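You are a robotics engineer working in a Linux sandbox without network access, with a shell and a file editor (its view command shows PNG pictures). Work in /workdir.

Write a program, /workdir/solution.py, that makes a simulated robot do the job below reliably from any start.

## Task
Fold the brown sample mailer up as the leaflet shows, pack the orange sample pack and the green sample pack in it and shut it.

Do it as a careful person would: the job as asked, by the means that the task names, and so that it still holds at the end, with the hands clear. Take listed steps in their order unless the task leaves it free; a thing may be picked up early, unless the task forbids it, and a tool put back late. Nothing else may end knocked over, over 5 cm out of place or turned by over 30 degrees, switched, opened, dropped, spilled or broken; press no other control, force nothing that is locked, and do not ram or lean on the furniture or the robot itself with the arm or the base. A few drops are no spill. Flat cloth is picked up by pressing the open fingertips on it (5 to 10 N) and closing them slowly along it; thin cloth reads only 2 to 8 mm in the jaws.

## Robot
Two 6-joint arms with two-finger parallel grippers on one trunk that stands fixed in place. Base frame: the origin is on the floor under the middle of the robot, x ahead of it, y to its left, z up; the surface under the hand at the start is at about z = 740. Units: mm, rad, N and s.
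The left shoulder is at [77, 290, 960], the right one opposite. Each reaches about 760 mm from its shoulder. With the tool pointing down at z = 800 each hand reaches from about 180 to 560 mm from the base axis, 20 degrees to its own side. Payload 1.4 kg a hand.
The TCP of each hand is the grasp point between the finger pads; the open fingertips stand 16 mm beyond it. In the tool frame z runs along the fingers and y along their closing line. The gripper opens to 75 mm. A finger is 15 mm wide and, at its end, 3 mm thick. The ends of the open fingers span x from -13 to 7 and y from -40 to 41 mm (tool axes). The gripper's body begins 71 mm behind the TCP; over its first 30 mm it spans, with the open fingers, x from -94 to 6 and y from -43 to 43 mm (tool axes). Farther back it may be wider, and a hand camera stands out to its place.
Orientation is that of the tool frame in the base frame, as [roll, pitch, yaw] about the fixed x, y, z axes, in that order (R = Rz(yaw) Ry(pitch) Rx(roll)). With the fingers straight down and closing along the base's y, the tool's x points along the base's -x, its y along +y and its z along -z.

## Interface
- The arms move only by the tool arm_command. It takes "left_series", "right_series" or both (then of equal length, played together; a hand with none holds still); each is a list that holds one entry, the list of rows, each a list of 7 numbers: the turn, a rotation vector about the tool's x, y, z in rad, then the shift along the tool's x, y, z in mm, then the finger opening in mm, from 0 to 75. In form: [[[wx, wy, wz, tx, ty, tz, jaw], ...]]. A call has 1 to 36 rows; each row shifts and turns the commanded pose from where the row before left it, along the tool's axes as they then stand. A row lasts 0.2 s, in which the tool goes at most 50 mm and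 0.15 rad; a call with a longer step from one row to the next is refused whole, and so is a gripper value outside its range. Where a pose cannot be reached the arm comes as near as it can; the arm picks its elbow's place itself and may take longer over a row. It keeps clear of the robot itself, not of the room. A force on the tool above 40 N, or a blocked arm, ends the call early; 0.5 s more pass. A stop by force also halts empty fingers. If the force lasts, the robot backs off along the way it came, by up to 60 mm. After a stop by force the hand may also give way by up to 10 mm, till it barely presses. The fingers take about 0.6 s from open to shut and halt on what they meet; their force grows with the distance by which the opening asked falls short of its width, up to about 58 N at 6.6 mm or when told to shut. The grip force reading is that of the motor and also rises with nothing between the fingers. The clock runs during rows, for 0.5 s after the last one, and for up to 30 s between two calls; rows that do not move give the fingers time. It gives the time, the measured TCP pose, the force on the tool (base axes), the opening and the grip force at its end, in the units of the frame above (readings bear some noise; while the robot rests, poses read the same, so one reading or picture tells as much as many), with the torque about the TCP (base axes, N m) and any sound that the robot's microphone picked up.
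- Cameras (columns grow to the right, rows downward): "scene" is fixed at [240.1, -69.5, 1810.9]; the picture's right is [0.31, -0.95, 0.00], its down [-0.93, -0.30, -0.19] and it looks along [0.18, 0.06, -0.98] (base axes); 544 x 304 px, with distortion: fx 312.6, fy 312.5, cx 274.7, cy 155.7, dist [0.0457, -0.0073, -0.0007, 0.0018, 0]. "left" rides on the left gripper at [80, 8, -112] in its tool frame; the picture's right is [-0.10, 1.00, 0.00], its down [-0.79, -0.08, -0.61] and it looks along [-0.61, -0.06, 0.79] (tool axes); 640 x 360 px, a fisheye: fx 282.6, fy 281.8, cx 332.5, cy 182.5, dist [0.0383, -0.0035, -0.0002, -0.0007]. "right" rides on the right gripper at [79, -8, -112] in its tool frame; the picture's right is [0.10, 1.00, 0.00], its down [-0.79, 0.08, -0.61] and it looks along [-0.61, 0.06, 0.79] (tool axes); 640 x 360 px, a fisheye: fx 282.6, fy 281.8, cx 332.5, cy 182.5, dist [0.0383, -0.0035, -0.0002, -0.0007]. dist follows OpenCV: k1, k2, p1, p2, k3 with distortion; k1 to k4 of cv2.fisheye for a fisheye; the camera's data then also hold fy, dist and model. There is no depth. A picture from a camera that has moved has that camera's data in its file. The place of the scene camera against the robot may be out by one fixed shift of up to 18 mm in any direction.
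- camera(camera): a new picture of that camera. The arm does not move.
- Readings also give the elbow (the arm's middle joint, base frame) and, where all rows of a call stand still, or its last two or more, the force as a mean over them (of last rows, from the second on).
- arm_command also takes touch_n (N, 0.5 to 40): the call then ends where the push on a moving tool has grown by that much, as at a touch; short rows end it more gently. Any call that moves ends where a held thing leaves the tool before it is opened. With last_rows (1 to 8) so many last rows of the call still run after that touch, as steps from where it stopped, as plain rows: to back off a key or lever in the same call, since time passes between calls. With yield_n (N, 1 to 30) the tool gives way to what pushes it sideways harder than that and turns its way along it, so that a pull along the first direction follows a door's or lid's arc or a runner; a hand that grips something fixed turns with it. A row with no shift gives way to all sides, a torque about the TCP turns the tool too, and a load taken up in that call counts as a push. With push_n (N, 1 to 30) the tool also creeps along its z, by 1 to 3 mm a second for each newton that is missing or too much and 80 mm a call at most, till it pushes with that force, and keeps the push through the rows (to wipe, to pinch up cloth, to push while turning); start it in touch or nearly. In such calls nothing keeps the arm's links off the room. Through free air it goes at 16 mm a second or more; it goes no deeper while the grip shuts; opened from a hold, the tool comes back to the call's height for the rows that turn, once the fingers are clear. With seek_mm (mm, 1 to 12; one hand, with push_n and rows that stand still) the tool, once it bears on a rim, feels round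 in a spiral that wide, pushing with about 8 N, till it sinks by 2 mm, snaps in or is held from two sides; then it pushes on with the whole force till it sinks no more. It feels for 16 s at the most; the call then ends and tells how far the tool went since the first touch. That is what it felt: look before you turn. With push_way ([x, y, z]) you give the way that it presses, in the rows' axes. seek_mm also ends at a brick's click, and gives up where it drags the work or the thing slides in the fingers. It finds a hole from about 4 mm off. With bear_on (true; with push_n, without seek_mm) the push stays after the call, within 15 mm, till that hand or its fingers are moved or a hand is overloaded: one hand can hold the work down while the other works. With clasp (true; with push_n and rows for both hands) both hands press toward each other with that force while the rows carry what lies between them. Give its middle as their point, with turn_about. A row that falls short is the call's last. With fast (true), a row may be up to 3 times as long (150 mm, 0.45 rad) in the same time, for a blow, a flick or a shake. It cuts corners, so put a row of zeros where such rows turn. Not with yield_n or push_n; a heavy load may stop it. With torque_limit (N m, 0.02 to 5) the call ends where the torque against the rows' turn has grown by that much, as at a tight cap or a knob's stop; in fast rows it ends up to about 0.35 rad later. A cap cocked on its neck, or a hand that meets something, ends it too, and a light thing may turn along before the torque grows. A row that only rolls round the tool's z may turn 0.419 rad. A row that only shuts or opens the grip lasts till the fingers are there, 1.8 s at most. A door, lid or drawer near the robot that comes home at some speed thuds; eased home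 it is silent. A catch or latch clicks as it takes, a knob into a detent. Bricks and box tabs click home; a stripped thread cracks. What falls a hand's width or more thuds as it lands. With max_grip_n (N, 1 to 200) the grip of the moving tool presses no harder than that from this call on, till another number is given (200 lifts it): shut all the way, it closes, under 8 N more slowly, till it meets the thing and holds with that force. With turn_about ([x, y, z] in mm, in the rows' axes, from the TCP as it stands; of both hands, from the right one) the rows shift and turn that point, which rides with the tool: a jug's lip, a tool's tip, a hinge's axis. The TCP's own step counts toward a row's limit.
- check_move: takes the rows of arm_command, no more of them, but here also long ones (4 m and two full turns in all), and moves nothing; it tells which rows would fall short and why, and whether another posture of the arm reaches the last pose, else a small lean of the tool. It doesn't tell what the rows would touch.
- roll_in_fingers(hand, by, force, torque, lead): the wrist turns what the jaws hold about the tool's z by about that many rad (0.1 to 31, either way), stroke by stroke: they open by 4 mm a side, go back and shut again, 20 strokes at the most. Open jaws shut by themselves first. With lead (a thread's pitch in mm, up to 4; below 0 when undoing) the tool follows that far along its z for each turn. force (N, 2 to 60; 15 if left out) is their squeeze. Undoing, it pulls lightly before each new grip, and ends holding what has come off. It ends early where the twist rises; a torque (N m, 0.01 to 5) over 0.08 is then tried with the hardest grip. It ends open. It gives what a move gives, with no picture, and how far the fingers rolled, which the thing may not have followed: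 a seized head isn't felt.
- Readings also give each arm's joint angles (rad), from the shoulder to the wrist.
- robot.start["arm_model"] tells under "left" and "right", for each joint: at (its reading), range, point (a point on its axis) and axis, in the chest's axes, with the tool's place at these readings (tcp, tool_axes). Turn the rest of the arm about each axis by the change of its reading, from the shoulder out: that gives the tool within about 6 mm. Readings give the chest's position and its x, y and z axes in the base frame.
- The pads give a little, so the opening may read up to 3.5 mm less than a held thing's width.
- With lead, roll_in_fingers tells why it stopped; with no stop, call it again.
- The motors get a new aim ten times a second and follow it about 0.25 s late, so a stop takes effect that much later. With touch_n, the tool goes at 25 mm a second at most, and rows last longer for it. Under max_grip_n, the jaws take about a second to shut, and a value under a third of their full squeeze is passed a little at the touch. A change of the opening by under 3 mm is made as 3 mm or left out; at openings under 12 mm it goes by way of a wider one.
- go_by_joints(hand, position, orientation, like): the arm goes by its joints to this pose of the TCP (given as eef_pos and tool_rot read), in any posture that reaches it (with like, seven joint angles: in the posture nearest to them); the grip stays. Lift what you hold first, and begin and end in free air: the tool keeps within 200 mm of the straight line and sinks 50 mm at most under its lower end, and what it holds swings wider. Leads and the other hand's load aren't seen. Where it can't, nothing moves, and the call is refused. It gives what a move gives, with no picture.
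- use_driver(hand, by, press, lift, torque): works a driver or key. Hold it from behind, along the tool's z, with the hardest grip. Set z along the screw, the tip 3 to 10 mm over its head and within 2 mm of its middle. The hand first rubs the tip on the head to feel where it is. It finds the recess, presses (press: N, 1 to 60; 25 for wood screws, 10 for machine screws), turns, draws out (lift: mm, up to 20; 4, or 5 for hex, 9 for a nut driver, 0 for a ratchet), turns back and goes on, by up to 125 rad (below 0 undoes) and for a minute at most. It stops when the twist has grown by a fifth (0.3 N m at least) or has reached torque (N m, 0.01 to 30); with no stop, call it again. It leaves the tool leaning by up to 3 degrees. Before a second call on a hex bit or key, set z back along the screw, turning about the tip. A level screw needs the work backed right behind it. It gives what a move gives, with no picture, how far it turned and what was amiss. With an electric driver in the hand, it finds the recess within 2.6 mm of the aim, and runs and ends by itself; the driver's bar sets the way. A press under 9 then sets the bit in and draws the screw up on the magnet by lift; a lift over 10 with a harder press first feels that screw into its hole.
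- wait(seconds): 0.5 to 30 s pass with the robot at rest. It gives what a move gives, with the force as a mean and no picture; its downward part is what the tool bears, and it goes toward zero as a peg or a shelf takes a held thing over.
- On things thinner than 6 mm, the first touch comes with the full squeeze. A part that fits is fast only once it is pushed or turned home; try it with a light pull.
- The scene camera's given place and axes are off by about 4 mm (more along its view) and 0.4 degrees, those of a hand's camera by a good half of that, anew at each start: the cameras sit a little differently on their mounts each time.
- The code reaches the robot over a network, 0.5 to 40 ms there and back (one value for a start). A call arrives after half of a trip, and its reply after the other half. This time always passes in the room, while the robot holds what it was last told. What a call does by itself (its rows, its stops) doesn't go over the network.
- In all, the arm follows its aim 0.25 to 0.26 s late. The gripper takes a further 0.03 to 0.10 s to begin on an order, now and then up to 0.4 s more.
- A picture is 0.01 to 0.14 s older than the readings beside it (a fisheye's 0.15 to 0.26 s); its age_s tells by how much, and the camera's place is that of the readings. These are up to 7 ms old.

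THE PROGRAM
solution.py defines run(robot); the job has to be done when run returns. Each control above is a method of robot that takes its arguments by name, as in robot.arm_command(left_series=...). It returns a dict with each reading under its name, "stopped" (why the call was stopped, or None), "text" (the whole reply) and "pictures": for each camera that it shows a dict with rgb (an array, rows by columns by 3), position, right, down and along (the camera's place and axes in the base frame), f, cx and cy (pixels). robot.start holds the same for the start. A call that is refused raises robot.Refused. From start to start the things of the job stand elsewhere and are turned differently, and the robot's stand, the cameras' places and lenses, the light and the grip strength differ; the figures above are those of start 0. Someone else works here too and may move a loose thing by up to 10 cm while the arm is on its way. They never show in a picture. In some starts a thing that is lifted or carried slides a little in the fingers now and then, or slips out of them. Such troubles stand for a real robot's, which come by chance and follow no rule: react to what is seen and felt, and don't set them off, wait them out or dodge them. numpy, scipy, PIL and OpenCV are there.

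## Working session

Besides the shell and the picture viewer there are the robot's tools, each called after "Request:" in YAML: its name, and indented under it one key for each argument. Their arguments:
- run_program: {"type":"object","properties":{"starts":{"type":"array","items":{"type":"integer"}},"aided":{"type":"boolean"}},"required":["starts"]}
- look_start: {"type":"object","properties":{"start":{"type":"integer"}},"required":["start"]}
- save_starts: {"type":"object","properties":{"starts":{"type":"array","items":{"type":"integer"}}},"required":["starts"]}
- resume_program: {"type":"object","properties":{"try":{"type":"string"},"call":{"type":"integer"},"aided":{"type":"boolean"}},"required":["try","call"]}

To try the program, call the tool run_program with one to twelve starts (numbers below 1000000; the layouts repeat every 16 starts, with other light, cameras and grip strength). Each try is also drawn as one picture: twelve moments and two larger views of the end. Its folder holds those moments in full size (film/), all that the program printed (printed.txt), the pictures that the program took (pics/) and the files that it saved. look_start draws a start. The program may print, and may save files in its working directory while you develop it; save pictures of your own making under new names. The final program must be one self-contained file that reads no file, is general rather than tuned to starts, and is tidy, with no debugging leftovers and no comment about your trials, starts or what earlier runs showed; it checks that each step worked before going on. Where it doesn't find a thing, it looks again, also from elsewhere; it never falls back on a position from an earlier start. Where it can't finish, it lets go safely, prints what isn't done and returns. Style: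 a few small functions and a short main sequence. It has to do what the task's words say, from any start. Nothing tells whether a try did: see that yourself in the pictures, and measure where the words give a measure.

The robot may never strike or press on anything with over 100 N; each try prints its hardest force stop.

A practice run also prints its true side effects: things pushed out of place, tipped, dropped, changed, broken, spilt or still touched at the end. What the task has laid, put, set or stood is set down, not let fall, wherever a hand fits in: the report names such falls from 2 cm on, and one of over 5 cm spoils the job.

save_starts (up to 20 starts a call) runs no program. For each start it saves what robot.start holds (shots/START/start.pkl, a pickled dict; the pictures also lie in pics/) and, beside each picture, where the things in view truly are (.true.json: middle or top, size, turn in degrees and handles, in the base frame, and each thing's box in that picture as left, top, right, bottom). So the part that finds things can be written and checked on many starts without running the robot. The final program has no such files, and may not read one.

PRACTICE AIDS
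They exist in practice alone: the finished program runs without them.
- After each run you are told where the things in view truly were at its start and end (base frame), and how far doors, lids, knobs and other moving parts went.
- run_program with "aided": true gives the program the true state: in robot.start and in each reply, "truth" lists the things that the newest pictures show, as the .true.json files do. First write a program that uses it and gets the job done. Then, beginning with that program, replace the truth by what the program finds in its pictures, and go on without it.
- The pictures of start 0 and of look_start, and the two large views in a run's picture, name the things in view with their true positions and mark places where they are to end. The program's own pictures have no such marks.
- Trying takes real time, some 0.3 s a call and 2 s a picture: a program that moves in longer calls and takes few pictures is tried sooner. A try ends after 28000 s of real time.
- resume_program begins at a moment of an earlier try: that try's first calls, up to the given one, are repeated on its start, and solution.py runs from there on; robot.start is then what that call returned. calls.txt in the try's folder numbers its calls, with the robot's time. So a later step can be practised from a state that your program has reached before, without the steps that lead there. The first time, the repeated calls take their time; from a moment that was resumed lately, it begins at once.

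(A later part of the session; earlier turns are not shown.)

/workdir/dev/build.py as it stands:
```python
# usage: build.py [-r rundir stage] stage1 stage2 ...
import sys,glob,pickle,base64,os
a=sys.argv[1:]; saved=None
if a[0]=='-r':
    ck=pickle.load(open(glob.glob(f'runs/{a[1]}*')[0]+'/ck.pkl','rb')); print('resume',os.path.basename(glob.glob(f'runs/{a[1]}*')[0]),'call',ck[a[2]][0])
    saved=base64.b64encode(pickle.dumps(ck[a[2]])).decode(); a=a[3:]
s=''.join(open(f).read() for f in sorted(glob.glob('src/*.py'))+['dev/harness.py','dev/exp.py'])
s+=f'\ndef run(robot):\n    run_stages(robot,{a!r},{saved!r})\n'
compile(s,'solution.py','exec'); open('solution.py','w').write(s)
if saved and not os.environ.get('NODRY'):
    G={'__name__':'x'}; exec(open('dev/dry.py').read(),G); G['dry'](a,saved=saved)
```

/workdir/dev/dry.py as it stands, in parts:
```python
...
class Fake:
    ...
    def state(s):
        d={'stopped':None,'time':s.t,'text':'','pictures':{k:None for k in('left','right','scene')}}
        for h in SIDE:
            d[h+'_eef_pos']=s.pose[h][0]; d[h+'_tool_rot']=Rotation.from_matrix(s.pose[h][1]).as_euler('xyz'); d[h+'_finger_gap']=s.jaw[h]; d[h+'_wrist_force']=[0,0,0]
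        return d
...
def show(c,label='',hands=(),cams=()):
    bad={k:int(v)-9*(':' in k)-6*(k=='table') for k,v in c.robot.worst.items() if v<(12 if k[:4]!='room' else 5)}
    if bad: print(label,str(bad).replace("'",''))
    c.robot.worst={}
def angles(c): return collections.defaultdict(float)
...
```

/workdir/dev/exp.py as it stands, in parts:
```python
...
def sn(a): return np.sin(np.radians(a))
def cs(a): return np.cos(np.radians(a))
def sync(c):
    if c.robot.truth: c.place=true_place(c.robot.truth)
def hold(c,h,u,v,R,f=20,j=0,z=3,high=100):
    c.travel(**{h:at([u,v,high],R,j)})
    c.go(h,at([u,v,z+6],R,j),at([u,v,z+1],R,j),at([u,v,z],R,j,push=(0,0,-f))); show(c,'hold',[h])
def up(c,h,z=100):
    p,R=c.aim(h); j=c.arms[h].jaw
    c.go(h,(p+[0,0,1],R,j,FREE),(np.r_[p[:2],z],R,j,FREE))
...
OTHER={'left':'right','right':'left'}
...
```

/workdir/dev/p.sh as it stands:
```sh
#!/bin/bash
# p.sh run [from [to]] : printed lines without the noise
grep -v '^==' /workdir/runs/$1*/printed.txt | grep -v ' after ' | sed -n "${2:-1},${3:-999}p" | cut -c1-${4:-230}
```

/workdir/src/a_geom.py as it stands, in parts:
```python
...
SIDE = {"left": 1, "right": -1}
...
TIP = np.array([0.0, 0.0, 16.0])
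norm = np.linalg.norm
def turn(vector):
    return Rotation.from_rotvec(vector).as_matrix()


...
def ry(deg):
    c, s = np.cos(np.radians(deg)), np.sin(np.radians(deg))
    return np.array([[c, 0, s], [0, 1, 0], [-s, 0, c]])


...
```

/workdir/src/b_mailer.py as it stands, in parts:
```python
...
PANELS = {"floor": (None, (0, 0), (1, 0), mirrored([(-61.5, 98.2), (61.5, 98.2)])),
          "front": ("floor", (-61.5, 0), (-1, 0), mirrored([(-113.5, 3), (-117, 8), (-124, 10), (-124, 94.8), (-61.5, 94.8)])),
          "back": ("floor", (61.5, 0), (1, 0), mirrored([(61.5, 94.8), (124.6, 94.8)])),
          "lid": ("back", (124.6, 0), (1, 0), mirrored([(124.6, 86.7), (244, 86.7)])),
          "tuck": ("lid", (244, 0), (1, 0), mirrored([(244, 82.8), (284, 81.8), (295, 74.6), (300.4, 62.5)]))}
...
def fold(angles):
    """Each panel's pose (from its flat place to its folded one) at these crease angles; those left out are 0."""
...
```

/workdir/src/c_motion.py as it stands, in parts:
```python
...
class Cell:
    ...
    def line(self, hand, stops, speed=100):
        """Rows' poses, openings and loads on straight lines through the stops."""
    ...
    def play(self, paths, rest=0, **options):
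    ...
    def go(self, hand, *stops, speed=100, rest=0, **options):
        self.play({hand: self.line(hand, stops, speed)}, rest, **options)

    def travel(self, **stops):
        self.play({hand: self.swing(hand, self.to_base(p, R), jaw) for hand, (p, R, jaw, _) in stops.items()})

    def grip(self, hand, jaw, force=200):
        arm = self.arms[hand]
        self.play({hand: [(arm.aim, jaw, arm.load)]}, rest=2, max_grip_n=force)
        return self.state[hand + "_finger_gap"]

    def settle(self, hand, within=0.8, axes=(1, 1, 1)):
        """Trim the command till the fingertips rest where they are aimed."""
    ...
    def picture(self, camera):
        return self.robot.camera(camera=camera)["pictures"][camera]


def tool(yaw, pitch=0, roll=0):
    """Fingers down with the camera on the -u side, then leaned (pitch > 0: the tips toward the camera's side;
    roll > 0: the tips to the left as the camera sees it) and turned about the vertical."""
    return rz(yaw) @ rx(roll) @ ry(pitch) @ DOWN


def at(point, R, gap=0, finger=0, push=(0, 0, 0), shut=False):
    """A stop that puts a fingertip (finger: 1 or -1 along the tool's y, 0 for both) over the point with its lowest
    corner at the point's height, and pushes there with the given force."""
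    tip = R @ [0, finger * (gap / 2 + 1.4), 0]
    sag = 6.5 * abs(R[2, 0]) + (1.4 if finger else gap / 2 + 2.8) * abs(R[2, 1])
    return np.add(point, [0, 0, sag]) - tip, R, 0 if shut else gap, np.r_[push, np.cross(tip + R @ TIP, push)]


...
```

Request:
resume_program:
  try: "023_start15"
  call: 34
  aided: true

```text
start 15: the program ran to its end; ended at 273 s after 131 calls; force stops 0; side effects: none; picture: runs/034_start15/film.png
truly, at the start (base frame, mm): brown sample mailer middle [391.0, 93.0, 741.0], turned -108.0 degrees; orange sample pack middle [458.0, 483.0, 749.0], turned 11.0 degrees; brown sample mailer inside top [394.0, 92.0, 743.0], turned -108.0 degrees; green sample pack middle [363.0, -279.0, 749.0], turned 155.0 degrees; brown sample mailer right inner wall middle [331.0, -96.0, 741.0], turned to 0.0 degrees (shut 90.0, open 0.0); brown sample mailer right wall top middle [341.0, -64.0, 741.0], turned to 0.0 degrees (shut 90.0, open 0.0); brown sample mailer right outer wall middle [352.0, -31.0, 741.0], turned to 0.0 degrees (shut 90.0, open 0.0); brown sample mailer left front ear middle [340.0, 238.0, 741.0], turned to -0.0 degrees (shut 90.0, open 0.0); brown sample mailer right front ear middle [266.0, 4.0, 741.0], turned to -0.0 degrees (shut 90.0, open 0.0); brown sample mailer right back ear middle [441.0, -51.0, 741.0], turned to 0.0 degrees (shut 90.0, open 0.0); brown sample mailer left outer wall middle [430.0, 217.0, 741.0], turned to 0.0 degrees (shut 90.0, open 0.0); brown sample mailer front wall middle [302.0, 121.0, 741.0], turned to 0.0 degrees (shut 90.0, open 0.0); brown sample mailer left wall top middle [440.0, 251.0, 741.0], turned to 0.0 degrees (shut 90.0, open 0.0); brown sample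 mailer left inner wall middle [451.0, 283.0, 741.0], turned to 0.0 degrees (shut 90.0, open 0.0); brown sample mailer right lid wing middle [534.0, -68.0, 741.0], turned to 0.0 degrees (shut 90.0, open 0.0); brown sample mailer left back ear middle [515.0, 183.0, 741.0], turned to 0.0 degrees (shut 90.0, open 0.0)
truly, at the end (base frame, mm): brown sample mailer middle [387.0, 21.0, 742.0], turned -93.0 degrees; orange sample pack middle [458.0, 483.0, 749.0], turned 11.0 degrees; brown sample mailer inside top [391.0, 21.0, 743.0], turned -93.0 degrees; green sample pack middle [363.0, -279.0, 749.0], turned 155.0 degrees; brown sample mailer left back ear middle [448.0, 123.0, 781.0], turned to 68.4 degrees (shut 90.0, open 0.0); brown sample mailer left outer wall middle [394.0, 151.0, 742.0], turned to 0.1 degrees (shut 90.0, open 0.0); brown sample mailer left front ear middle [343.0, 132.0, 778.0], turned to 59.5 degrees (shut 90.0, open 0.0); brown sample mailer left wall top middle [396.0, 185.0, 742.0], turned to -1.1 degrees (shut 90.0, open 0.0); brown sample mailer left inner wall middle [397.0, 219.0, 750.0], turned to 16.1 degrees (shut 90.0, open 0.0); brown sample mailer right inner wall middle [377.0, -177.0, 751.0], turned to 16.7 degrees (shut 90.0, open 0.0); brown sample mailer left lid wing middle [514.0, 124.0, 850.0], turned to 11.3 degrees (shut 90.0, open 0.0); brown sample mailer back wall middle [465.0, 17.0, 768.0], turned to 57.5 degrees (shut 90.0, open 0.0); brown sample mailer front wall middle [315.0, 25.0, 771.0], turned to 70.0 degrees (shut 90.0, open 0.0); brown sample mailer right wall top middle [378.0, -144.0, 742.0], turned to 1.2 degrees (shut 90.0, open 0.0); brown sample mailer right front ear middle [333.0, -82.0, 779.0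], turned to 67.7 degrees (shut 90.0, open 0.0); brown sample mailer right outer wall middle [380.0, -109.0, 741.0], turned to -0.0 degrees (shut 90.0, open 0.0)
truly, parts that move: brown sample mailer right inner wall turns from 90 (shut) to 0 (open) degrees: 0 at the start, -0.1 to 40.6 on the way, 16.7 at the end; brown sample mailer right wall top turns from 90 (shut) to 0 (open) degrees: 0 at the start, -0.2 to 2.7 on the way, 1.2 at the end; brown sample mailer right outer wall turns from 90 (shut) to 0 (open) degrees: 0 at the start, -0.1 to 2.6 on the way, -0 at the end; brown sample mailer left front ear turns from 90 (shut) to 0 (open) degrees: -0 at the start, -6.5 to 136.7 on the way, 59.5 at the end; brown sample mailer right front ear turns from 90 (shut) to 0 (open) degrees: -0 at the start, -6.5 to 135.1 on the way, 67.7 at the end; brown sample mailer right back ear turns from 90 (shut) to 0 (open) degrees: 0 at the start, -3.9 to 130.8 on the way, 63 at the end; brown sample mailer left outer wall turns from 90 (shut) to 0 (open) degrees: 0 at the start, -0.1 to 0.7 on the way, 0.1 at the end; brown sample mailer front wall turns from 90 (shut) to 0 (open) degrees: 0 at the start, 0 to 138.8 on the way, 70 at the end
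2.2 38.1] e[ 2.2 -2.7 -1.6] f[ 1 -1 2] g0/41 |box [ 0. -0.2 -0. ] z0 t0| Lt=-1 Li=16 Rt=1 Ri=16 F=63 B=67 RFe=135 LBe=-1 RBe=-1
126 out: |box [ 0. -0.2 -0. ] z0 t0| Lt=-1 Li=16 Rt=1 Ri=16 F=63 B=67 RFe=67 LBe=-1 RBe=-1
127 at: |box [2.2 0.2 1.4] z0 t0| Lt=-1 Li=16 Rt=1 Ri=16 F=63 B=66 LBe=-1 RBe=-1 Rw=2
129 150: R[ 45.1 -62.5 41.8] e[ 1.4 -3. 2.1] f[-4 -3 2] g0/41 |box [2.5 0.2 1.4] z0 t0| Lt=-1 Rt=1 F=63 B=57 RFe=67 LBe=-1 RBe=130 lid=5 Rw=1
131 out: |box [2.5 0. 1.6] z0 t0| Lt=-1 Li=16 Rt=1 Ri=16 F=63 B=54 RFe=67 LBe=-1 RBe=63
134 after ears(c,'right'): |box [2.5 0. 1.6] z0 t0| Rt=1 Ri=16 F=63 B=54 RFe=67 LBe=-1 RBe=63 Lw=15 Rw=1
== ears(c,'left') call 134 t 227.0
137 hold: R[ -4.8 -58.5 0.5] e[-4.8 -8.5 -6.2] f[-2 -3 26] g0/40 |box [2.5 0. 1.6] z0 t0| Lt=-1 Li=16 Rt=1 Ri=16 F=63 B=54 RFe=67 LBe=-1 RBe=63
138 at: |box [0. 0. 0.] z0 t0| Lt=-1 Li=16 Rt=1 Ri=16 F=63 B=54 RFe=67 RBe=63 Rw=1
140 150: L[-41.7 60.9 38.9] e[ 1.9 1.5 -0.7] f[ 3 1 -3] g0/43 |box [ 0. 0.2 -0.1] z0 t0| Lt=-1 Li=16 Rt=1 Ri=16 F=61 B=54 LFe=136 RFe=67 LBe=-1 RBe=63
142 out: |box [ 0. 0.2 -0.1] z0 t0| Lt=-1 Li=16 Rt=1 Ri=16 F=61 B=54 LFe=68 RFe=67 LBe=-1 RBe=63
143 at: |box [ 0. 0.2 -0.1] z0 t0| Lt=-1 Li=16 Rt=1 Ri=16 F=61 B=54 RFe=67 LBe=1 RBe=63 Lw=15
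145 150: L[44.3 60.8 37.4] e[ 0.6 1.4 -2.2] f[-2 2 2] g0/43 |box [ 0. 0.2 -0.1] z0 t0| Lt=-1 Rt=1 F=61 B=57 LFe=68 RFe=67 LBe=136 RBe=63 lid=3 Lw=11
147 out: |box [ 0. 0.2 -0.1] z0 t0| Lt=-1 Li=16 Rt=1 Ri=16 F=61 B=57 LFe=68 RFe=67 LBe=68 RBe=63
150 after ears(c,'left'): |box [ 0. 0.2 -0.1] z0 t0| Lt=-1 Li=16 F=61 B=57 LFe=68 RFe=67 LBe=68 RBe=63 Lw=11 Rw=1
== rails(c,'left') call 150 t 254.2
156 over: L[ 0.9 91.8 83.6] e[ 0.9 -0.2 -1.2] f[ 4 0 -2] g75/0 |box [-0. 0.1 -0. ] z0 t0| Lt=-1 Li=16 Rt=1 Ri=16 F=61 B=57 LFe=68 RFe=67 LBe=68 lid=3 Lw=11
158 on: L[-2.1 93.1 64.9] e[-2.1 1.1 -3.9] f[0 1 6] g75/0 |box [ 0. -0.2 0.1] z1 t0| Lt=-1 Li=16 Rt=1 Ri=16 F=63 B=57 LFe=68 RFe=67 LBe=68 Lw=11
160 55: L[-0.7 94.9 57.6] e[-0.7 2.9 -7.3] f[1 0 6] g55/0 |box [-6.5 -2.2 -0.3] z0 t0| Lt=-1 Li=16 Rt=1 Ri=16 F=77 B=57 LFe=63 RFe=67 LBe=68 Lw=11
162 38: L[-2.3 96.8 49.8] e[ -2.3 4.8 -10. ] f[-3 1 7] g37/0 |box [-9.2 -3.2 1.2] z1 t0| Lt=-1 Li=16 Rt=1 Ri=16 F=84 B=57 LFe=59 RFe=67 LBe=68 Lw=11
164 24: L[-4.2 98.2 38.8] e[ -4.2 6.2 -15.1] f[0 1 1] g25/0 |box [-9.2 -3.2 1.2] z1 t0| Lt=-1 Li=16 Rt=1 Ri=16 F=70 B=57 LFe=59 RFe=67 LBe=68 Lw=11
165 after rails(c,'left'): |box [-9.2 -3.2 1.2] z1 t0| Lt=-1 Li=16 Rt=1 Ri=16 F=70 B=57 LFe=59 RFe=67 LBe=68 Lw=11
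```

```bash
cd /workdir && dev/p.sh 034 1 32 200; tail -3 runs/034_start15/printed.txt | cut -c1-200; ls runs/034_start15 runs/034_start15/pics | head -80 | tr '\n' ' '
```

```text
43 shut: L[-12.9 198.2 -4.1] e[-2.9 6. -6.1] f[ 2 -2 28] g69/10 |box [-0.2 0.6 0.1] z1 t0| 
45 rolled: L[-12.7 186.4 17.4] e[-2.7 -4.1 -6.9] f[-1 -4 28] g61/12 |box [-0.2 0.3 0.1] z1 t0| Lt=2 Li=39
48 up: L[ -5.1 202.5 73.2] e[4.9 4.6 0.2] f[-3 0 0] g75/0 |box [-0.2 1.8 -0.1] z1 t0| Lt=-1 Li=16
58 shut: R[ -13.2 -198. -2. ] e[-3.2 -5.7 -4. ] f[ 1 1 27] g70/12 |box [0. 0. 0.] z1 t0| Li=16
60 rolled: R[ -12.2 -188.1 19.9] e[-2.2 2.4 -4.4] f[ 0 2 30] g61/13 |box [ 0.5 0.5 -0.1] z1 t0| Li=16 Rt=2 Ri=40
63 up: R[ -9.2 -198.2 72.3] e[ 0.8 -0.3 -0.7] f[ 5 2 -1] g75/0 |box [ 0.5 1.5 -0.1] z1 t0| Lt=-1 Li=16 Ri=16
73 shut: R[-93.4 28. -7.3] e[-6.3 -7. -9.9] f[ 0 -1 27] g72/13 |box [-0.5 0.2 -0.3] z1 t0| Lt=-1 Li=16 Ri=16
75 rolled: R[-78.7 31.8 19.7] e[ 3.5 -3.2 -8.5] f[ 3 1 28] g61/12 |box [ 1.5 -0.5 -0.3] z0 t0| Lt=-1 Li=16 Ri=16 F=47
78 up: R[-93.2 34.6 73.7] e[-0.4 -0.4 0. ] f[4 5 0] g75/0 |box [ 1. -0.5 -0.2] z1 t0| Lt=-1 Li=16 Ri=16 F=20
80 seesaw: R[-74.5 -26.6 8.1] e[ -6.5 -11.6 -5.9] f[-2 -2 20] g75/0 |box [-1.5 -0.8 0.5] z11 t10| Lt=-1 Li=16 Ri=16 F=9
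83 under: L[198.7 121.7 4. ] e[-1.3 -0.3 -3.8] f[ 6 0 -2] g0/43 |box [-1.5 -0.8 0.5] z11 t10| Ri=16 F=9
85 deep: L[197.9 72.8 52.8] e[-0.1 0.8 -5.2] f[-4 2 4] g0/43 |box [-3. -4.2 -1.1] z24 t22| Ri=16 F=21 Lw=3
87 held: R[-68.4 -25.7 13. ] e[ -2.3 -10.7 -7.6] f[ 2 -1 27] g74/0 |box [ 2. -5.2 -1.6] z0 t0| F=15 B=24 lid=6 Lw=34
89 50: L[158.5 75.3 108.2] e[ 3.8 3.3 -5.9] f[ 5 -1 -5] g0/43 |box [ 2. -5.2 -1.6] z0 t0| F=15 B=50 lid=7 Lw=32
91 80: L[ 98.4 75. 141.4] e[11.7 3. -4.3] f[ 9 0 -5] g0/43 |box [ 2. -5.2 -1.6] z0 t0| F=15 B=78 lid=6 Lw=24
93 out: L[196.3 72. 66.3] e[ 3.4 -0. 2. ] f[-4 1 2] g0/43 |box [ 2. -5.2 -1.6] z0 t0| F=15 B=38 lid=1 Lw=18
97 hold: R[ -30.2 -165.3 -3. ] e[-10.2 -8.3 -9.2] f[-2 -3 26] g0/41 |box [ 1. -6.8 -1.6] z1 t0| Ri=16 F=15 B=37 lid=1 Lw=17
99 100: L[ 43.7 73.8 141. ] e[ 7.4 1.8 -4.7] f[ 4 -1 -4] g0/43 |box [-2. 0.8 0.5] z9 t4| Ro=2 Rt=2 Ri=16 B=99 RFe=1 RBe=-3 lid=5 Lw=18
101 130: L[-26.6 75.2 110.1] e[ 5.1 3.2 -3.9] f[1 2 2] g0/43 |box [-3. 1.2 1.6] z4 t2| Ro=1 Rt=2 Ri=16 RFe=1 RBe=-2 lid=5 Lw=20
103 150: L[-60. 73.9 74. ] e[ 4.1 1.9 -1.4] f[2 0 4] g0/43 |box [-5.6 2.9 1.9] z1 t0| Rt=2 Ri=16 F=15 RFe=1 RBe=-3 lid=19 Lw=18
105 out: L[146.3 72.6 119.9] e[ 1.6 0.6 -1.9] f[-4 1 3] g0/43 |box [-5.9 3.2 2.1] z1 t0| Rt=2 Ri=16 F=15 B=67 RFe=1 LBe=-1 RBe=-1 lid=5 Lw=15
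111 hold: L[ 5.1 49.8 -3.1] e[-9.9 4.8 -9.8] f[ 0 1 28] g0/43 |box [ 0. -0.1 -0. ] z0 t0| Lt=-1 Li=16 F=15 B=67 RFe=1 LBe=-1 RBe=-1 lid=5 Lw=15
113 over: R[-23.1 -25.3 36.8] e[ 1.4 -0.3 1.9] f[-8 -3 10] g0/41 |box [ 0.2 0. -0.2] z0 t0| Lt=-1 Li=16 Rt=1 F=138 B=67 LFe=-6 RFe=-6 LBe=-1 RBe=-1 Lw=15
115 out: R[-97.3 -28.4 56.5] e[ 1.3 -3.4 0.5] f[ 3 3 -2] g0/41 |box [ 0.2 0. -0.2] z0 t0| Lt=-1 Li=16 Rt=1 F=69 B=67 LBe=-1 lid=5 Lw=15
121 hold: L[-6.1 55.9 -1. ] e[-6.1 5.9 -7.7] f[-3 3 27] g0/43 |box [ 0.5 0.5 -0.3] z0 t0| Lt=-1 Li=16 Rt=1 Ri=16 F=69 B=67 LBe=-1 Lw=15
122 at: |box [0. 0. 0.] z0 t0| Lt=-1 Li=16 Rt=1 Ri=16 F=69 B=67 LBe=-1 Lw=15
124 150: R[-41.5 -62.2 38.1] e[ 2.2 -2.7 -1.6] f[ 1 -1 2] g0/41 |box [ 0. -0.2 -0. ] z0 t0| Lt=-1 Li=16 Rt=1 Ri=16 F=63 B=67 RFe=135 LBe=-1 RBe=-1
126 out: |box [ 0. -0.2 -0. ] z0 t0| Lt=-1 Li=16 Rt=1 Ri=16 F=63 B=67 RFe=67 LBe=-1 RBe=-1
127 at: |box [2.2 0.2 1.4] z0 t0| Lt=-1 Li=16 Rt=1 Ri=16 F=63 B=66 LBe=-1 RBe=-1 Rw=2
129 150: R[ 45.1 -62.5 41.8] e[ 1.4 -3. 2.1] f[-4 -3 2] g0/41 |box [2.5 0.2 1.4] z0 t0| Lt=-1 Rt=1 F=63 B=57 RFe=67 LBe=-1 RBe=130 lid=5 Rw=1
131 out: |box [2.5 0. 1.6] z0 t0| Lt=-1 Li=16 Rt=1 Ri=16 F=63 B=54 RFe=67 LBe=-1 RBe=63
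137 hold: R[ -4.8 -58.5 0.5] e[-4.8 -8.5 -6.2] f[-2 -3 26] g0/40 |box [2.5 0. 1.6] z0 t0| Lt=-1 Li=16 Rt=1 Ri=16 F=63 B=54 RFe=67 LBe=-1 RBe=63
162 38: L[-2.3 96.8 49.8] e[ -2.3 4.8 -10. ] f[-3 1 7] g37/0 |box [-9.2 -3.2 1.2] z1 t0| Lt=-1 Li=16 Rt=1 Ri=16 F=84 B=57 LFe=59 RFe=67 LBe=68 Lw=11
164 24: L[-4.2 98.2 38.8] e[ -4.2 6.2 -15.1] f[0 1 1] g25/0 |box [-9.2 -3.2 1.2] z1 t0| Lt=-1 Li=16 Rt=1 Ri=16 F=70 B=57 LFe=59 RFe=67 LBe=68 Lw=11
165 after rails(c,'left'): |box [-9.2 -3.2 1.2] z1 t0| Lt=-1 Li=16 Rt=1 Ri=16 F=70 B=57 LFe=59 RFe=67 LBe=68 Lw=11
runs/034_start15: calls.txt ck.pkl film film.png log.pkl pics pics.pkl printed.txt solution.py  runs/034_start15/pics: 060_left.json 060_left.png 079_right.json 079_right.png 098_right.json 098_right.png 107_left.json 107_left.png 110_left.json 110_left.png 112_left.json 112_left.png 114_left.json 114_left.png 116_left.json 116_left.png 118_left.json 118_left.png 126_left.json 126_left.png 128_left.json 128_left.png 130_left.json 130_left.png 133_left.json 133_left.png 145_right.json 145_right.png 155_right.json 155_right.png 157_right.json 157_right.png 161_right.json 161_right.png 163_right.json 163_right.png 173_left.json 173_left.png 175_left.json 175_left.png 179_left.json 179_left.png 181_left.json 181_left.png 191_left.json 191_left.png 193_left.json 193_left.png 195_left.json 195_left.png 197_left.json 197_left.png 199_left.json 199_left.png 
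```

View /workdir/runs/034_start15/film.png

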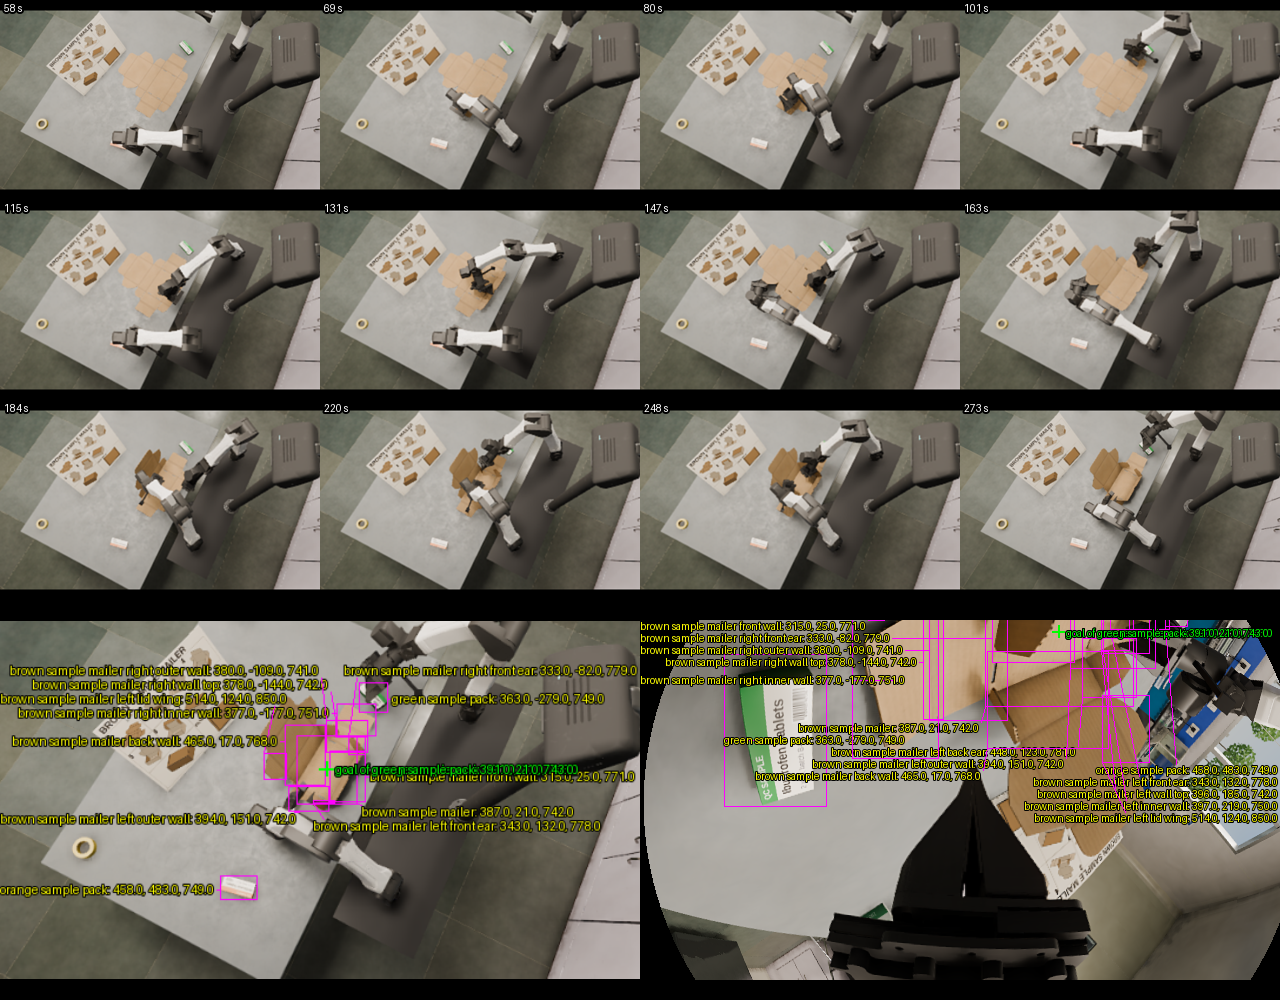

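```bash
cd /workdir && cat >> dev/exp.py <<'E'
def rails(c,h):
    s=SIDE[h]; o=OTHER[h]; T=lambda d:ry(d)@tool(90*s,50); sync(c); v=90*s; P=tool(90*s,-35,-12*s); j=72
    c.travel(**{o:at([-115,-25*s,100],P)}); c.go(o,at([-112,-25*s,42],P))
    c.travel(**{h:at([-30,200*s,150],tool(0),j)}); c.travel(**{h:at([-30,180*s,110],T(0),j)})
    c.go(h,at([66,v,78],T(8),j,-s)); c.settle(h,1.5); show(c,'over',[h],[h])
    c.go(h,at([66,v,65],T(8),j,-s,(0,0,-6)),speed=30); show(c,'on',[h],[h])
    c.play({h:c.line(h,[at([50,v,64],T(8),j,-s,(0,0,-8)),at([33,v,59],T(8),j,-s,(0,0,-8))],30),o:c.line(o,[at([-65,-25*s,42],P,push=(2,0,0))],40)}); show(c,'drawn',[h,o],[h])
    c.go(h,at([-3,v,60],T(0),j-4,0,(0,0,-15)),speed=20); show(c,'level',[h],[h])
    c.go(h,at([-3,v-24*s,60],T(0),j-4,0,(0,0,-18)),speed=20); show(c,'in',[h],[h])
    c.go(o,at([-95,-25*s,45],P),at([-95,-60*s,110],P)); show(c,'free',[h],[h,o])
E
python3 dev/build.py -r 034 "ears(c,'left')" "rails(c,'left')"
```

```text
resume 034_start15 call 150
on {lfin:left back ear: 1, lfin:left wing: 2}
drawn {lfin:left back ear: -3, rfin:front: -3}
level {lfin:left front ear: -3, lfin:left back ear: -2}
in {lfin:left front ear: -3, lfin:left back ear: -4}
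free {rfin:front: -4}
time 19
```

Request:
resume_program:
  try: "034_start15"
  call: 150
  aided: true

```text
start 15: the program ran to its end; ended at 277 s after 20 calls; force stops 0; side effects: sample mailer left front ear is still touched; picture: runs/035_start15/film.png
truly, at the start (base frame, mm): brown sample mailer middle [391.0, 93.0, 741.0], turned -108.0 degrees; orange sample pack middle [458.0, 483.0, 749.0], turned 11.0 degrees; brown sample mailer inside top [394.0, 92.0, 743.0], turned -108.0 degrees; green sample pack middle [363.0, -279.0, 749.0], turned 155.0 degrees; brown sample mailer right inner wall middle [331.0, -96.0, 741.0], turned to 0.0 degrees (shut 90.0, open 0.0); brown sample mailer right wall top middle [341.0, -64.0, 741.0], turned to 0.0 degrees (shut 90.0, open 0.0); brown sample mailer right outer wall middle [352.0, -31.0, 741.0], turned to 0.0 degrees (shut 90.0, open 0.0); brown sample mailer left front ear middle [340.0, 238.0, 741.0], turned to -0.0 degrees (shut 90.0, open 0.0); brown sample mailer right front ear middle [266.0, 4.0, 741.0], turned to -0.0 degrees (shut 90.0, open 0.0); brown sample mailer right back ear middle [441.0, -51.0, 741.0], turned to 0.0 degrees (shut 90.0, open 0.0); brown sample mailer left outer wall middle [430.0, 217.0, 741.0], turned to 0.0 degrees (shut 90.0, open 0.0); brown sample mailer front wall middle [302.0, 121.0, 741.0], turned to 0.0 degrees (shut 90.0, open 0.0); brown sample mailer left wall top middle [440.0, 251.0, 741.0], turned to 0.0 degrees (shut 90.0, open 0.0); brown sample mailer left inner wall middle [451.0, 283.0, 741.0], turned to 0.0 degrees (shut 90.0, open 0.0); brown sample mailer right lid wing middle [534.0, -68.0, 741.0], turned to 0.0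 degrees (shut 90.0, open 0.0); brown sample mailer left back ear middle [515.0, 183.0, 741.0], turned to 0.0 degrees (shut 90.0, open 0.0)
truly, at the end (base frame, mm): brown sample mailer middle [456.0, 13.0, 750.0], turned -92.0 degrees; orange sample pack middle [458.0, 483.0, 749.0], turned 11.0 degrees; brown sample mailer inside top [460.0, 12.0, 752.0], turned -92.0 degrees; green sample pack middle [363.0, -279.0, 749.0], turned 155.0 degrees; brown sample mailer left front ear middle [385.0, 124.0, 777.0], turned to 60.6 degrees (shut 90.0, open 0.0); brown sample mailer left outer wall middle [462.0, 143.0, 750.0], turned to 0.5 degrees (shut 90.0, open 0.0); brown sample mailer front wall middle [368.0, 16.0, 756.0], turned to 36.0 degrees (shut 90.0, open 0.0); brown sample mailer left wall top middle [463.0, 177.0, 751.0], turned to -0.8 degrees (shut 90.0, open 0.0); brown sample mailer left back ear middle [506.0, 116.0, 795.0], turned to 67.1 degrees (shut 90.0, open 0.0); brown sample mailer left inner wall middle [463.0, 211.0, 759.0], turned to 16.1 degrees (shut 90.0, open 0.0); brown sample mailer right front ear middle [376.0, -90.0, 778.0], turned to 67.5 degrees (shut 90.0, open 0.0); brown sample mailer back wall middle [526.0, 10.0, 789.0], turned to 65.6 degrees (shut 90.0, open 0.0); brown sample mailer left lid wing middle [548.0, 119.0, 879.0], turned to 12.8 degrees (shut 90.0, open 0.0); brown sample mailer right outer wall middle [451.0, -117.0, 750.0], turned to 0.0 degrees (shut 90.0, open 0.0); brown sample mailer lid middle [549.0, 9.0, 877.0], turned to 3.5 degrees (shut 90.0, open 0.0); brown sample mailer right back ear middle [498.0, -97.0, 794.0], turned to 63.0 degrees (shut 90.0, open 0.0)
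truly, parts that move: brown sample mailer right inner wall turns from 90 (shut) to 0 (open) degrees: 0 at the start, -0.1 to 40.6 on the way, 16.7 at the end; brown sample mailer right wall top turns from 90 (shut) to 0 (open) degrees: 0 at the start, -0.2 to 2.7 on the way, 1.1 at the end; brown sample mailer right outer wall turns from 90 (shut) to 0 (open) degrees: 0 at the start, -0.1 to 2.6 on the way, 0 at the end; brown sample mailer left front ear turns from 90 (shut) to 0 (open) degrees: -0 at the start, -6.5 to 136.7 on the way, 60.6 at the end; brown sample mailer right front ear turns from 90 (shut) to 0 (open) degrees: -0 at the start, -6.5 to 135.1 on the way, 67.5 at the end; brown sample mailer right back ear turns from 90 (shut) to 0 (open) degrees: 0 at the start, -3.9 to 130.8 on the way, 63 at the end; brown sample mailer left outer wall turns from 90 (shut) to 0 (open) degrees: 0 at the start, -0.1 to 0.7 on the way, 0.5 at the end; brown sample mailer front wall turns from 90 (shut) to 0 (open) degrees: 0 at the start, 0 to 138.8 on the way, 36 at the end
== rails(c,'left') call 150 t 254.2
158 over: L[29.2 89.2 88.8] e[ 0.2 -0.8 0.5] f[ 1 0 -2] g72/0 |box [0. 0. 0.] z0 t0| Lt=-1 Li=16 Rt=1 F=61 B=57 LFe=68 RFe=67 LBe=68 lid=3 Lw=11
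160 on: L[27.3 88.9 73.7] e[-1.6 -1.1 -1.7] f[-3 1 8] g72/0 |box [0. 0. 0.] z2 t1| Lt=-1 Li=16 Rt=1 F=61 B=56 LFe=68 RFe=67 LBe=70 lid=3 Lw=11
162 drawn: L[-9.6 91.3 62.6] e[-5.6 1.3 -6.8] f[3 1 0] g72/0 R[-57.6 -25.5 49.5] e[ 7.4 -0.5 3.3] f[-5 -2 2] g0/41 |box [ 9.5 -2.2 3.2] z0 t0| Li=16 F=85 B=92 LFe=68 RFe=67 LBe=67 RBe=63 lid=3 Lw=10
164 level: L[-17. 90.5 57.3] e[-14. 0.5 -7.7] f[ 2 2 10] g69/1 |box [11.5 -2.2 3.9] z1 t0| Li=16 Rt=1 F=83 B=68 LFe=71 RFe=67 LBe=67 RBe=63 Lw=12
166 in: L[-21.8 75.2 39.6] e[-18.8 9.2 -25.3] f[-1 0 3] g69/0 |box [55.2 -9. 5.4] z4 t3| Li=16 Rt=1 F=39 B=65 LFe=67 RFe=67 LBe=67 RBe=63 Lw=12
169 free: L[-15.3 80.7 31.3] e[-12.3 14.7 -33.7] f[-1 -1 2] g69/0 |box [ 60. -11.8 1.8] z9 t8| Li=16 F=36 B=65 LFe=60 RFe=67 LBe=67 RBe=63 lid=3 Lw=12
170 after rails(c,'left'): |box [ 60. -11.8 1.8] z9 t8| Li=16 F=36 B=65 LFe=60 RFe=67 LBe=67 RBe=63 lid=3 Lw=12
```

```bash
cd /workdir && cat >> dev/exp.py <<'E'
def crease_side(c,h):
    s=SIDE[h]; hold(c,OTHER[h],0,-45*s,tool(80*s,-22),20); sync(c); T=lambda r:tool(0,-22,-r*s); u=-3
    c.travel(**{h:at([u,245*s,70],T(40))})
    c.go(h,at([u,243*s,3],T(40)),at([u,213*s,3],T(40)),speed=60)
    c.go(h,*[at([u,s*(101+112*cs(a)),112*sn(a)],T(40-a/9)) for a in range(5,101,5)],speed=80); show(c,'up',[h],[h])
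    c.go(h,at([u,s*160,105],T(35)),at([u,s*200,105],T(35)),at([u,s*200,130],T(35))); show(c,'out',[h],[h])
    up(c,OTHER[h])
def rails(c,h):
    s=SIDE[h]; o=OTHER[h]; T=lambda d:ry(d)@tool(-90*s,0); sync(c); v=104*s; P=tool(90*s,-25,-12*s); j=75
    c.travel(**{o:at([-115,-100*s,140],P)}); c.go(o,at([-112,-25*s,48],P))
    c.go(h,at([66,v,100],T(6),j,s),at([66,v,75],T(6),j,s)); c.settle(h,1.0); show(c,'over',[h],[h])
    c.go(h,at([66,v,65],T(6),j,s,(0,0,-6)),speed=30); show(c,'on',[h],[h])
    c.go(h,at([50,v,64],T(6),j,s,(0,0,-7)),at([38,v,61],T(6),j,s,(-1,0,-7)),speed=30); show(c,'drawn',[h],[h])
    c.go(o,at([-64,-25*s,48],P),speed=50); show(c,'front',[h,o],[h])
    c.go(h,at([0,v,61],T(0),j,0,(0,0,-12)),speed=20); show(c,'level',[h],[h])
    c.go(o,at([-95,-25*s,50],P),at([-105,-60*s,140],P)); show(c,'free',[h],[h,o])
E
python3 dev/build.py -r 034 "ears(c,'left')" "crease_side(c,'right')" "rails(c,'left')"
```

```text
resume 034_start15 call 150
hold {arm: 7}
over {lbody:tuck: -2}
on {lbody:tuck: -9, lfin:left back ear: 0}
drawn {lbody:tuck: -5, lfin:left back ear: -3}
front {rfin:front: -3, arm: 6}
level {lfin:left front ear: -1, lfin:left back ear: -1, arm: 7}
free {rfin:front: -4}
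time 32
```

```bash
cd /workdir && sed -i 's/T=lambda d:ry(d)@tool(-90\*s,0); sync(c); v=104/T=lambda d:ry(d)@tool(88*s,5); sync(c); v=104/; s/    c.go(h,at(\[66,v,100\],T(6),j,s),at(\[66,v,75\],T(6),j,s))/    c.travel(**{h:at([-60,190*s,150],tool(-60*s),j)}); c.travel(**{h:at([-60,190*s,150],T(0),j)}); c.go(h,at([0,v,110],T(0),j),at([66,v,100],T(6),j,s),at([66,v,75],T(6),j,s))/; s/T(6),j,s/T(6),j,-s/g' dev/exp.py && python3 dev/build.py -r 034 "ears(c,'left')" "crease_side(c,'right')" "rails(c,'left')"
```

```text
resume 034_start15 call 150
hold {arm: 7}
drawn {lfin:left back ear: -3}
front {rfin:front: -3}
level {lfin:left front ear: -2, lfin:left back ear: -3}
free {rfin:front: -4}
time 40
```

Request:
resume_program:
  try: "034_start15"
  call: 150
  aided: true

```text
start 15: the program ran to its end; ended at 301 s after 32 calls; force stops 0; side effects: none; picture: runs/036_start15/film.png
truly, at the start (base frame, mm): brown sample mailer middle [391.0, 93.0, 741.0], turned -108.0 degrees; orange sample pack middle [458.0, 483.0, 749.0], turned 11.0 degrees; brown sample mailer inside top [394.0, 92.0, 743.0], turned -108.0 degrees; green sample pack middle [363.0, -279.0, 749.0], turned 155.0 degrees; brown sample mailer right inner wall middle [331.0, -96.0, 741.0], turned to 0.0 degrees (shut 90.0, open 0.0); brown sample mailer right wall top middle [341.0, -64.0, 741.0], turned to 0.0 degrees (shut 90.0, open 0.0); brown sample mailer right outer wall middle [352.0, -31.0, 741.0], turned to 0.0 degrees (shut 90.0, open 0.0); brown sample mailer left front ear middle [340.0, 238.0, 741.0], turned to -0.0 degrees (shut 90.0, open 0.0); brown sample mailer right front ear middle [266.0, 4.0, 741.0], turned to -0.0 degrees (shut 90.0,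 open 0.0); brown sample mailer right back ear middle [441.0, -51.0, 741.0], turned to 0.0 degrees (shut 90.0, open 0.0); brown sample mailer left outer wall middle [430.0, 217.0, 741.0], turned to 0.0 degrees (shut 90.0, open 0.0); brown sample mailer front wall middle [302.0, 121.0, 741.0], turned to 0.0 degrees (shut 90.0, open 0.0); brown sample mailer left wall top middle [440.0, 251.0, 741.0], turned to 0.0 degrees (shut 90.0, open 0.0); brown sample mailer left inner wall middle [451.0, 283.0, 741.0], turned to 0.0 degrees (shut 90.0, open 0.0); brown sample mailer right lid wing middle [534.0, -68.0, 741.0], turned to 0.0 degrees (shut 90.0, open 0.0); brown sample mailer left back ear middle [515.0, 183.0, 741.0], turned to 0.0 degrees (shut 90.0, open 0.0)
truly, at the end (base frame, mm): brown sample mailer middle [413.0, 25.0, 741.0], turned -90.0 degrees; orange sample pack middle [458.0, 483.0, 749.0], turned 11.0 degrees; brown sample mailer inside top [417.0, 25.0, 743.0], turned -90.0 degrees; green sample pack middle [363.0, -279.0, 749.0], turned 155.0 degrees; brown sample mailer left front ear middle [365.0, 129.0, 779.0], turned to 68.4 degrees (shut 90.0, open 0.0); brown sample mailer left outer wall middle [412.0, 155.0, 742.0], turned to 0.2 degrees (shut 90.0, open 0.0); brown sample mailer left back ear middle [462.0, 130.0, 779.0], turned to 67.8 degrees (shut 90.0, open 0.0); brown sample mailer left wall top middle [412.0, 189.0, 742.0], turned to -1.1 degrees (shut 90.0, open 0.0); brown sample mailer left inner wall middle [412.0, 223.0, 750.0], turned to 16.1 degrees (shut 90.0, open 0.0); brown sample mailer left lid wing middle [514.0, 135.0, 859.0], turned to 11.2 degrees (shut 90.0, open 0.0); brown sample mailer front wall middle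 [341.0, 24.0, 771.0], turned to 70.0 degrees (shut 90.0, open 0.0); brown sample mailer right front ear middle [365.0, -81.0, 779.0], turned to 67.6 degrees (shut 90.0, open 0.0); brown sample mailer back wall middle [486.0, 25.0, 771.0], turned to 67.4 degrees (shut 90.0, open 0.0); brown sample mailer lid middle [518.0, 25.0, 856.0], turned to 3.4 degrees (shut 90.0, open 0.0); brown sample mailer right outer wall middle [413.0, -102.0, 755.0], turned to 26.2 degrees (shut 90.0, open 0.0); brown sample mailer right inner wall middle [413.0, -158.0, 794.0], turned to 18.1 degrees (shut 90.0, open 0.0)
truly, parts that move: brown sample mailer right inner wall turns from 90 (shut) to 0 (open) degrees: 0 at the start, 0 to 32.6 on the way, 18.1 at the end; brown sample mailer right wall top turns from 90 (shut) to 0 (open) degrees: 0 at the start, 0 to 9.1 on the way, 1.1 at the end; brown sample mailer right outer wall turns from 90 (shut) to 0 (open) degrees: 0 at the start, 0 to 80.3 on the way, 26.2 at the end; brown sample mailer left front ear turns from 90 (shut) to 0 (open) degrees: -0 at the start, -0 to 68.5 on the way, 68.4 at the end; brown sample mailer right front ear turns from 90 (shut) to 0 (open) degrees: -0 at the start, -0 to 84.4 on the way, 67.6 at the end; brown sample mailer right back ear turns from 90 (shut) to 0 (open) degrees: 0 at the start, 0 to 83.8 on the way, 65.1 at the end; brown sample mailer left outer wall turns from 90 (shut) to 0 (open) degrees: 0 at the start, 0 to 1.1 on the way, 0.2 at the end; brown sample mailer front wall turns from 90 (shut) to 0 (open) degrees: 0 at the start, 0 to 73.7 on the way, 70 at the end
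== crease_side(c,'right') call 150 t 254.2
152 hold: L[-7.6 50.8 -2.4] e[-7.6 5.8 -7.8] f[ 0 1 29] g0/43 |box [ 0. 0.2 -0.1] z0 t0| Lt=-1 Li=16 F=61 B=57 LFe=68 RFe=67 LBe=68 RBe=63 lid=3 Rw=1
156 up: R[ -0.2 -83.7 116.1] e[ 2.8 -2.1 2.3] f[-3 -4 2] g0/41 |box [0. 0. 0.] z0 t0| Lt=-1 Ro=80 Rt=9 Ri=32 F=61 B=57 LFe=68 RFe=84 LBe=68 RBe=83 Rw=1
158 out: R[ 2.5 -199.4 136.6] e[5.5 0.6 3. ] f[ 0 0 -4] g0/40 |box [0. 0. 0.] z0 t0| Lt=-1 Li=16 Ro=36 Rt=1 Ri=18 F=61 B=57 LFe=68 RFe=67 LBe=68 RBe=65
160 after crease_side(c,'right'): |box [0. 0. 0.] z0 t0| Lt=-1 Ro=36 Rt=1 Ri=18 F=61 B=57 LFe=68 RFe=67 LBe=68 lid=3 Lw=11
== rails(c,'left') call 160 t 274.0
170 over: L[ 25.4 106.1 78.3] e[-1.9 0.8 -1.5] f[ 5 -2 -1] g75/0 |box [0. 0. 0.] z0 t0| Lt=-1 Li=16 Ro=36 Rt=1 F=61 B=57 LFe=68 RFe=67 LBe=68 lid=3 Lw=11
172 on: L[ 24.3 106.2 68.6] e[-3. 0.8 -1.2] f[ 0 1 13] g75/0 |box [ 0.2 -0.2 0.1] z5 t4| Lo=1 Lt=-1 Li=16 Ro=36 Rt=1 F=61 B=57 LFe=68 RFe=67 LBe=68 lid=3 Lw=11
174 drawn: L[-12.2 107.1 62.6] e[-11.5 1.7 -3.2] f[3 0 6] g75/0 |box [ 0.5 -0.2 0.3] z1 t0| Lt=-1 Li=16 Ro=14 F=61 B=86 LFe=68 RFe=67 LBe=67 RBe=64 lid=2 Lw=5
176 front: L[-12.9 109.8 61.2] e[-12.3 4.5 -4.6] f[2 0 1] g75/0 R[-62.8 -26.4 53.8] e[ 1.2 -1.4 2.6] f[-4 -3 0] g0/41 |box [16.5 0.2 4.5] z0 t0| Lt=-1 Li=16 Ro=26 Rt=1 F=73 B=71 LFe=68 RFe=67 LBe=67 RBe=65 Lw=11
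178 level: L[-14. 116.4 49.6] e[-14. 12.4 -12. ] f[ 4 -1 -2] g75/0 |box [16.5 0.2 4.5] z0 t0| Lt=-1 Li=16 Ro=26 Rt=1 F=73 B=67 LFe=68 RFe=67 LBe=67 RBe=65 Lw=11
181 free: L[-11.6 116.2 49.3] e[-11.6 12.2 -12.2] f[ 4 0 -1] g75/0 |box [16.5 0.2 4.5] z0 t0| Lt=-1 Li=16 Ro=26 Ri=18 F=70 B=67 LFe=68 RFe=67 LBe=67 lid=3 Lw=11
182 after rails(c,'left'): |box [16.5 0.2 4.5] z0 t0| Lt=-1 Li=16 Ro=26 Ri=18 F=70 B=67 LFe=68 RFe=67 LBe=67 lid=3 Lw=11
```

```bash
cd /workdir && cat >> dev/exp.py <<'E'
def know(c):
    for k in ('scene','left','right'):
        c.picture(k); A=angles(c)
        for n in PANELS:
            w=n.split(); key={'front':'F','back':'B','tuck':'T'}.get(n,n) if len(w)==1 else w[0][0].upper()+{'front':'Fe','back':'Be','wing':'w','outer':'o','rim':'t','inner':'i'}[w[1]]
            if key in A: c.angles[n]=A[key]
    sync(c)
def on(name,p,ang):
    o,R=fold(ang)[name]; return o+R@p
def span(a,b,R0,push):
    d=b-a; y=R0[:,1]*np.sign(R0[:,1]@d); w=np.cross(y,d/norm(d)); R=turn(w/max(norm(w),1e-9)*np.arcsin(norm(w)))@R0
    return (a+b)/2,R,float(np.clip(norm(d)-5,0,75)),np.r_[push,np.cross(R@TIP,push)]
def rails(c,h):
    s=SIDE[h]; R=tool(88*s,5); know(c); A=dict(c.angles); Z=np.array([0,0,1.])
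    def P(wall,t,e=0):
        n=h+' '+wall+' ear'; return on(n,[113*(1 if wall=='back' else -1),139.3*s,1.5],{wall:A[wall]+(90-A[wall])*t,n:A[n]+(95-A[n])*e})
    f=P('front',0); shift=f-P('back',1); print(f,P('back',0),P('back',1))
    c.travel(**{h:at([-60,190*s,150],tool(-60*s),75)}); c.travel(**{h:at([-60,190*s,150],R,75)})
    S=lambda t,dz,F: span(P('back',t)+shift+dz*Z,P('back',t)+dz*Z,R,-F*Z)
    c.go(h,S(0,35,0),S(0,8,0)); c.settle(h,1.0); show(c,'over',[h],[h])
    c.go(h,S(0,0,0),S(0,0,4),speed=30); show(c,'on',[h],[h])
    c.go(h,S(0.5,0,6),S(1,0,6),speed=30); show(c,'drawn',[h],[h])
    for t in (0.5,1):
        c.go(h,span(P('front',t),P('back',1),R,-10*Z),speed=15); show(c,t,[h],[h])
    c.go(h,span(P('front',1,1),P('back',1,1),R,-12*Z),speed=20); show(c,'in',[h],[h])
def roll(c,h):
    s=SIDE[h]; sync(c); T=lambda r:tool(0,-22,-r*s); u=-3
    c.travel(**{h:at([u,235*s,130],T(40))})
    c.go(h,at([u,225*s,50],T(40)),*[at([u,s*(101+112*cs(a)),112*sn(a)],T(40-a/9)) for a in range(30,91,5)],speed=80); show(c,'up',[h],[h])
    for a in range(105,256,30):
        st=[]
        for b in (a,a+15):
            v,z=93+47*cs(b)-5*max(0,-sn(b)),66+47*sn(b); r=30-(b-90)/6
            st.append(at([u,s*v,z],T(r),(101-v)/cs(r),-s))
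        c.go(h,*st,speed=50); show(c,a+15,[h],[h])
        if norm(c.state[h+'_wrist_force'])>25: return
    c.grip(h,0,15); show(c,'squeezed',[h],[h]); c.grip(h,30); up(c,h,110); show(c,'done',[],[h,OTHER[h]])
E
python3 dev/build.py -r 036 "crease_side(c,'right')" "rails(c,'left')" "roll(c,'right')"
```

```text
resume 036_start15 call 160
[-36.6 110.   63. ] [ 36.6 110.   63. ] [ 19.7 110.   53. ]
on {lfin:left back ear: -2}
drawn {lfin:left front ear: -2, lfin:left back ear: -3}
0.5 {lfin:left front ear: -4, lfin:left back ear: -1}
1 {lfin:left front ear: -2, lfin:left back ear: 0}
in {lfin:left front ear: 0, lfin:left back ear: 0}
240 {rfin:right front ear: 2}
270 {rfin:right front ear: 2}
time 30
```

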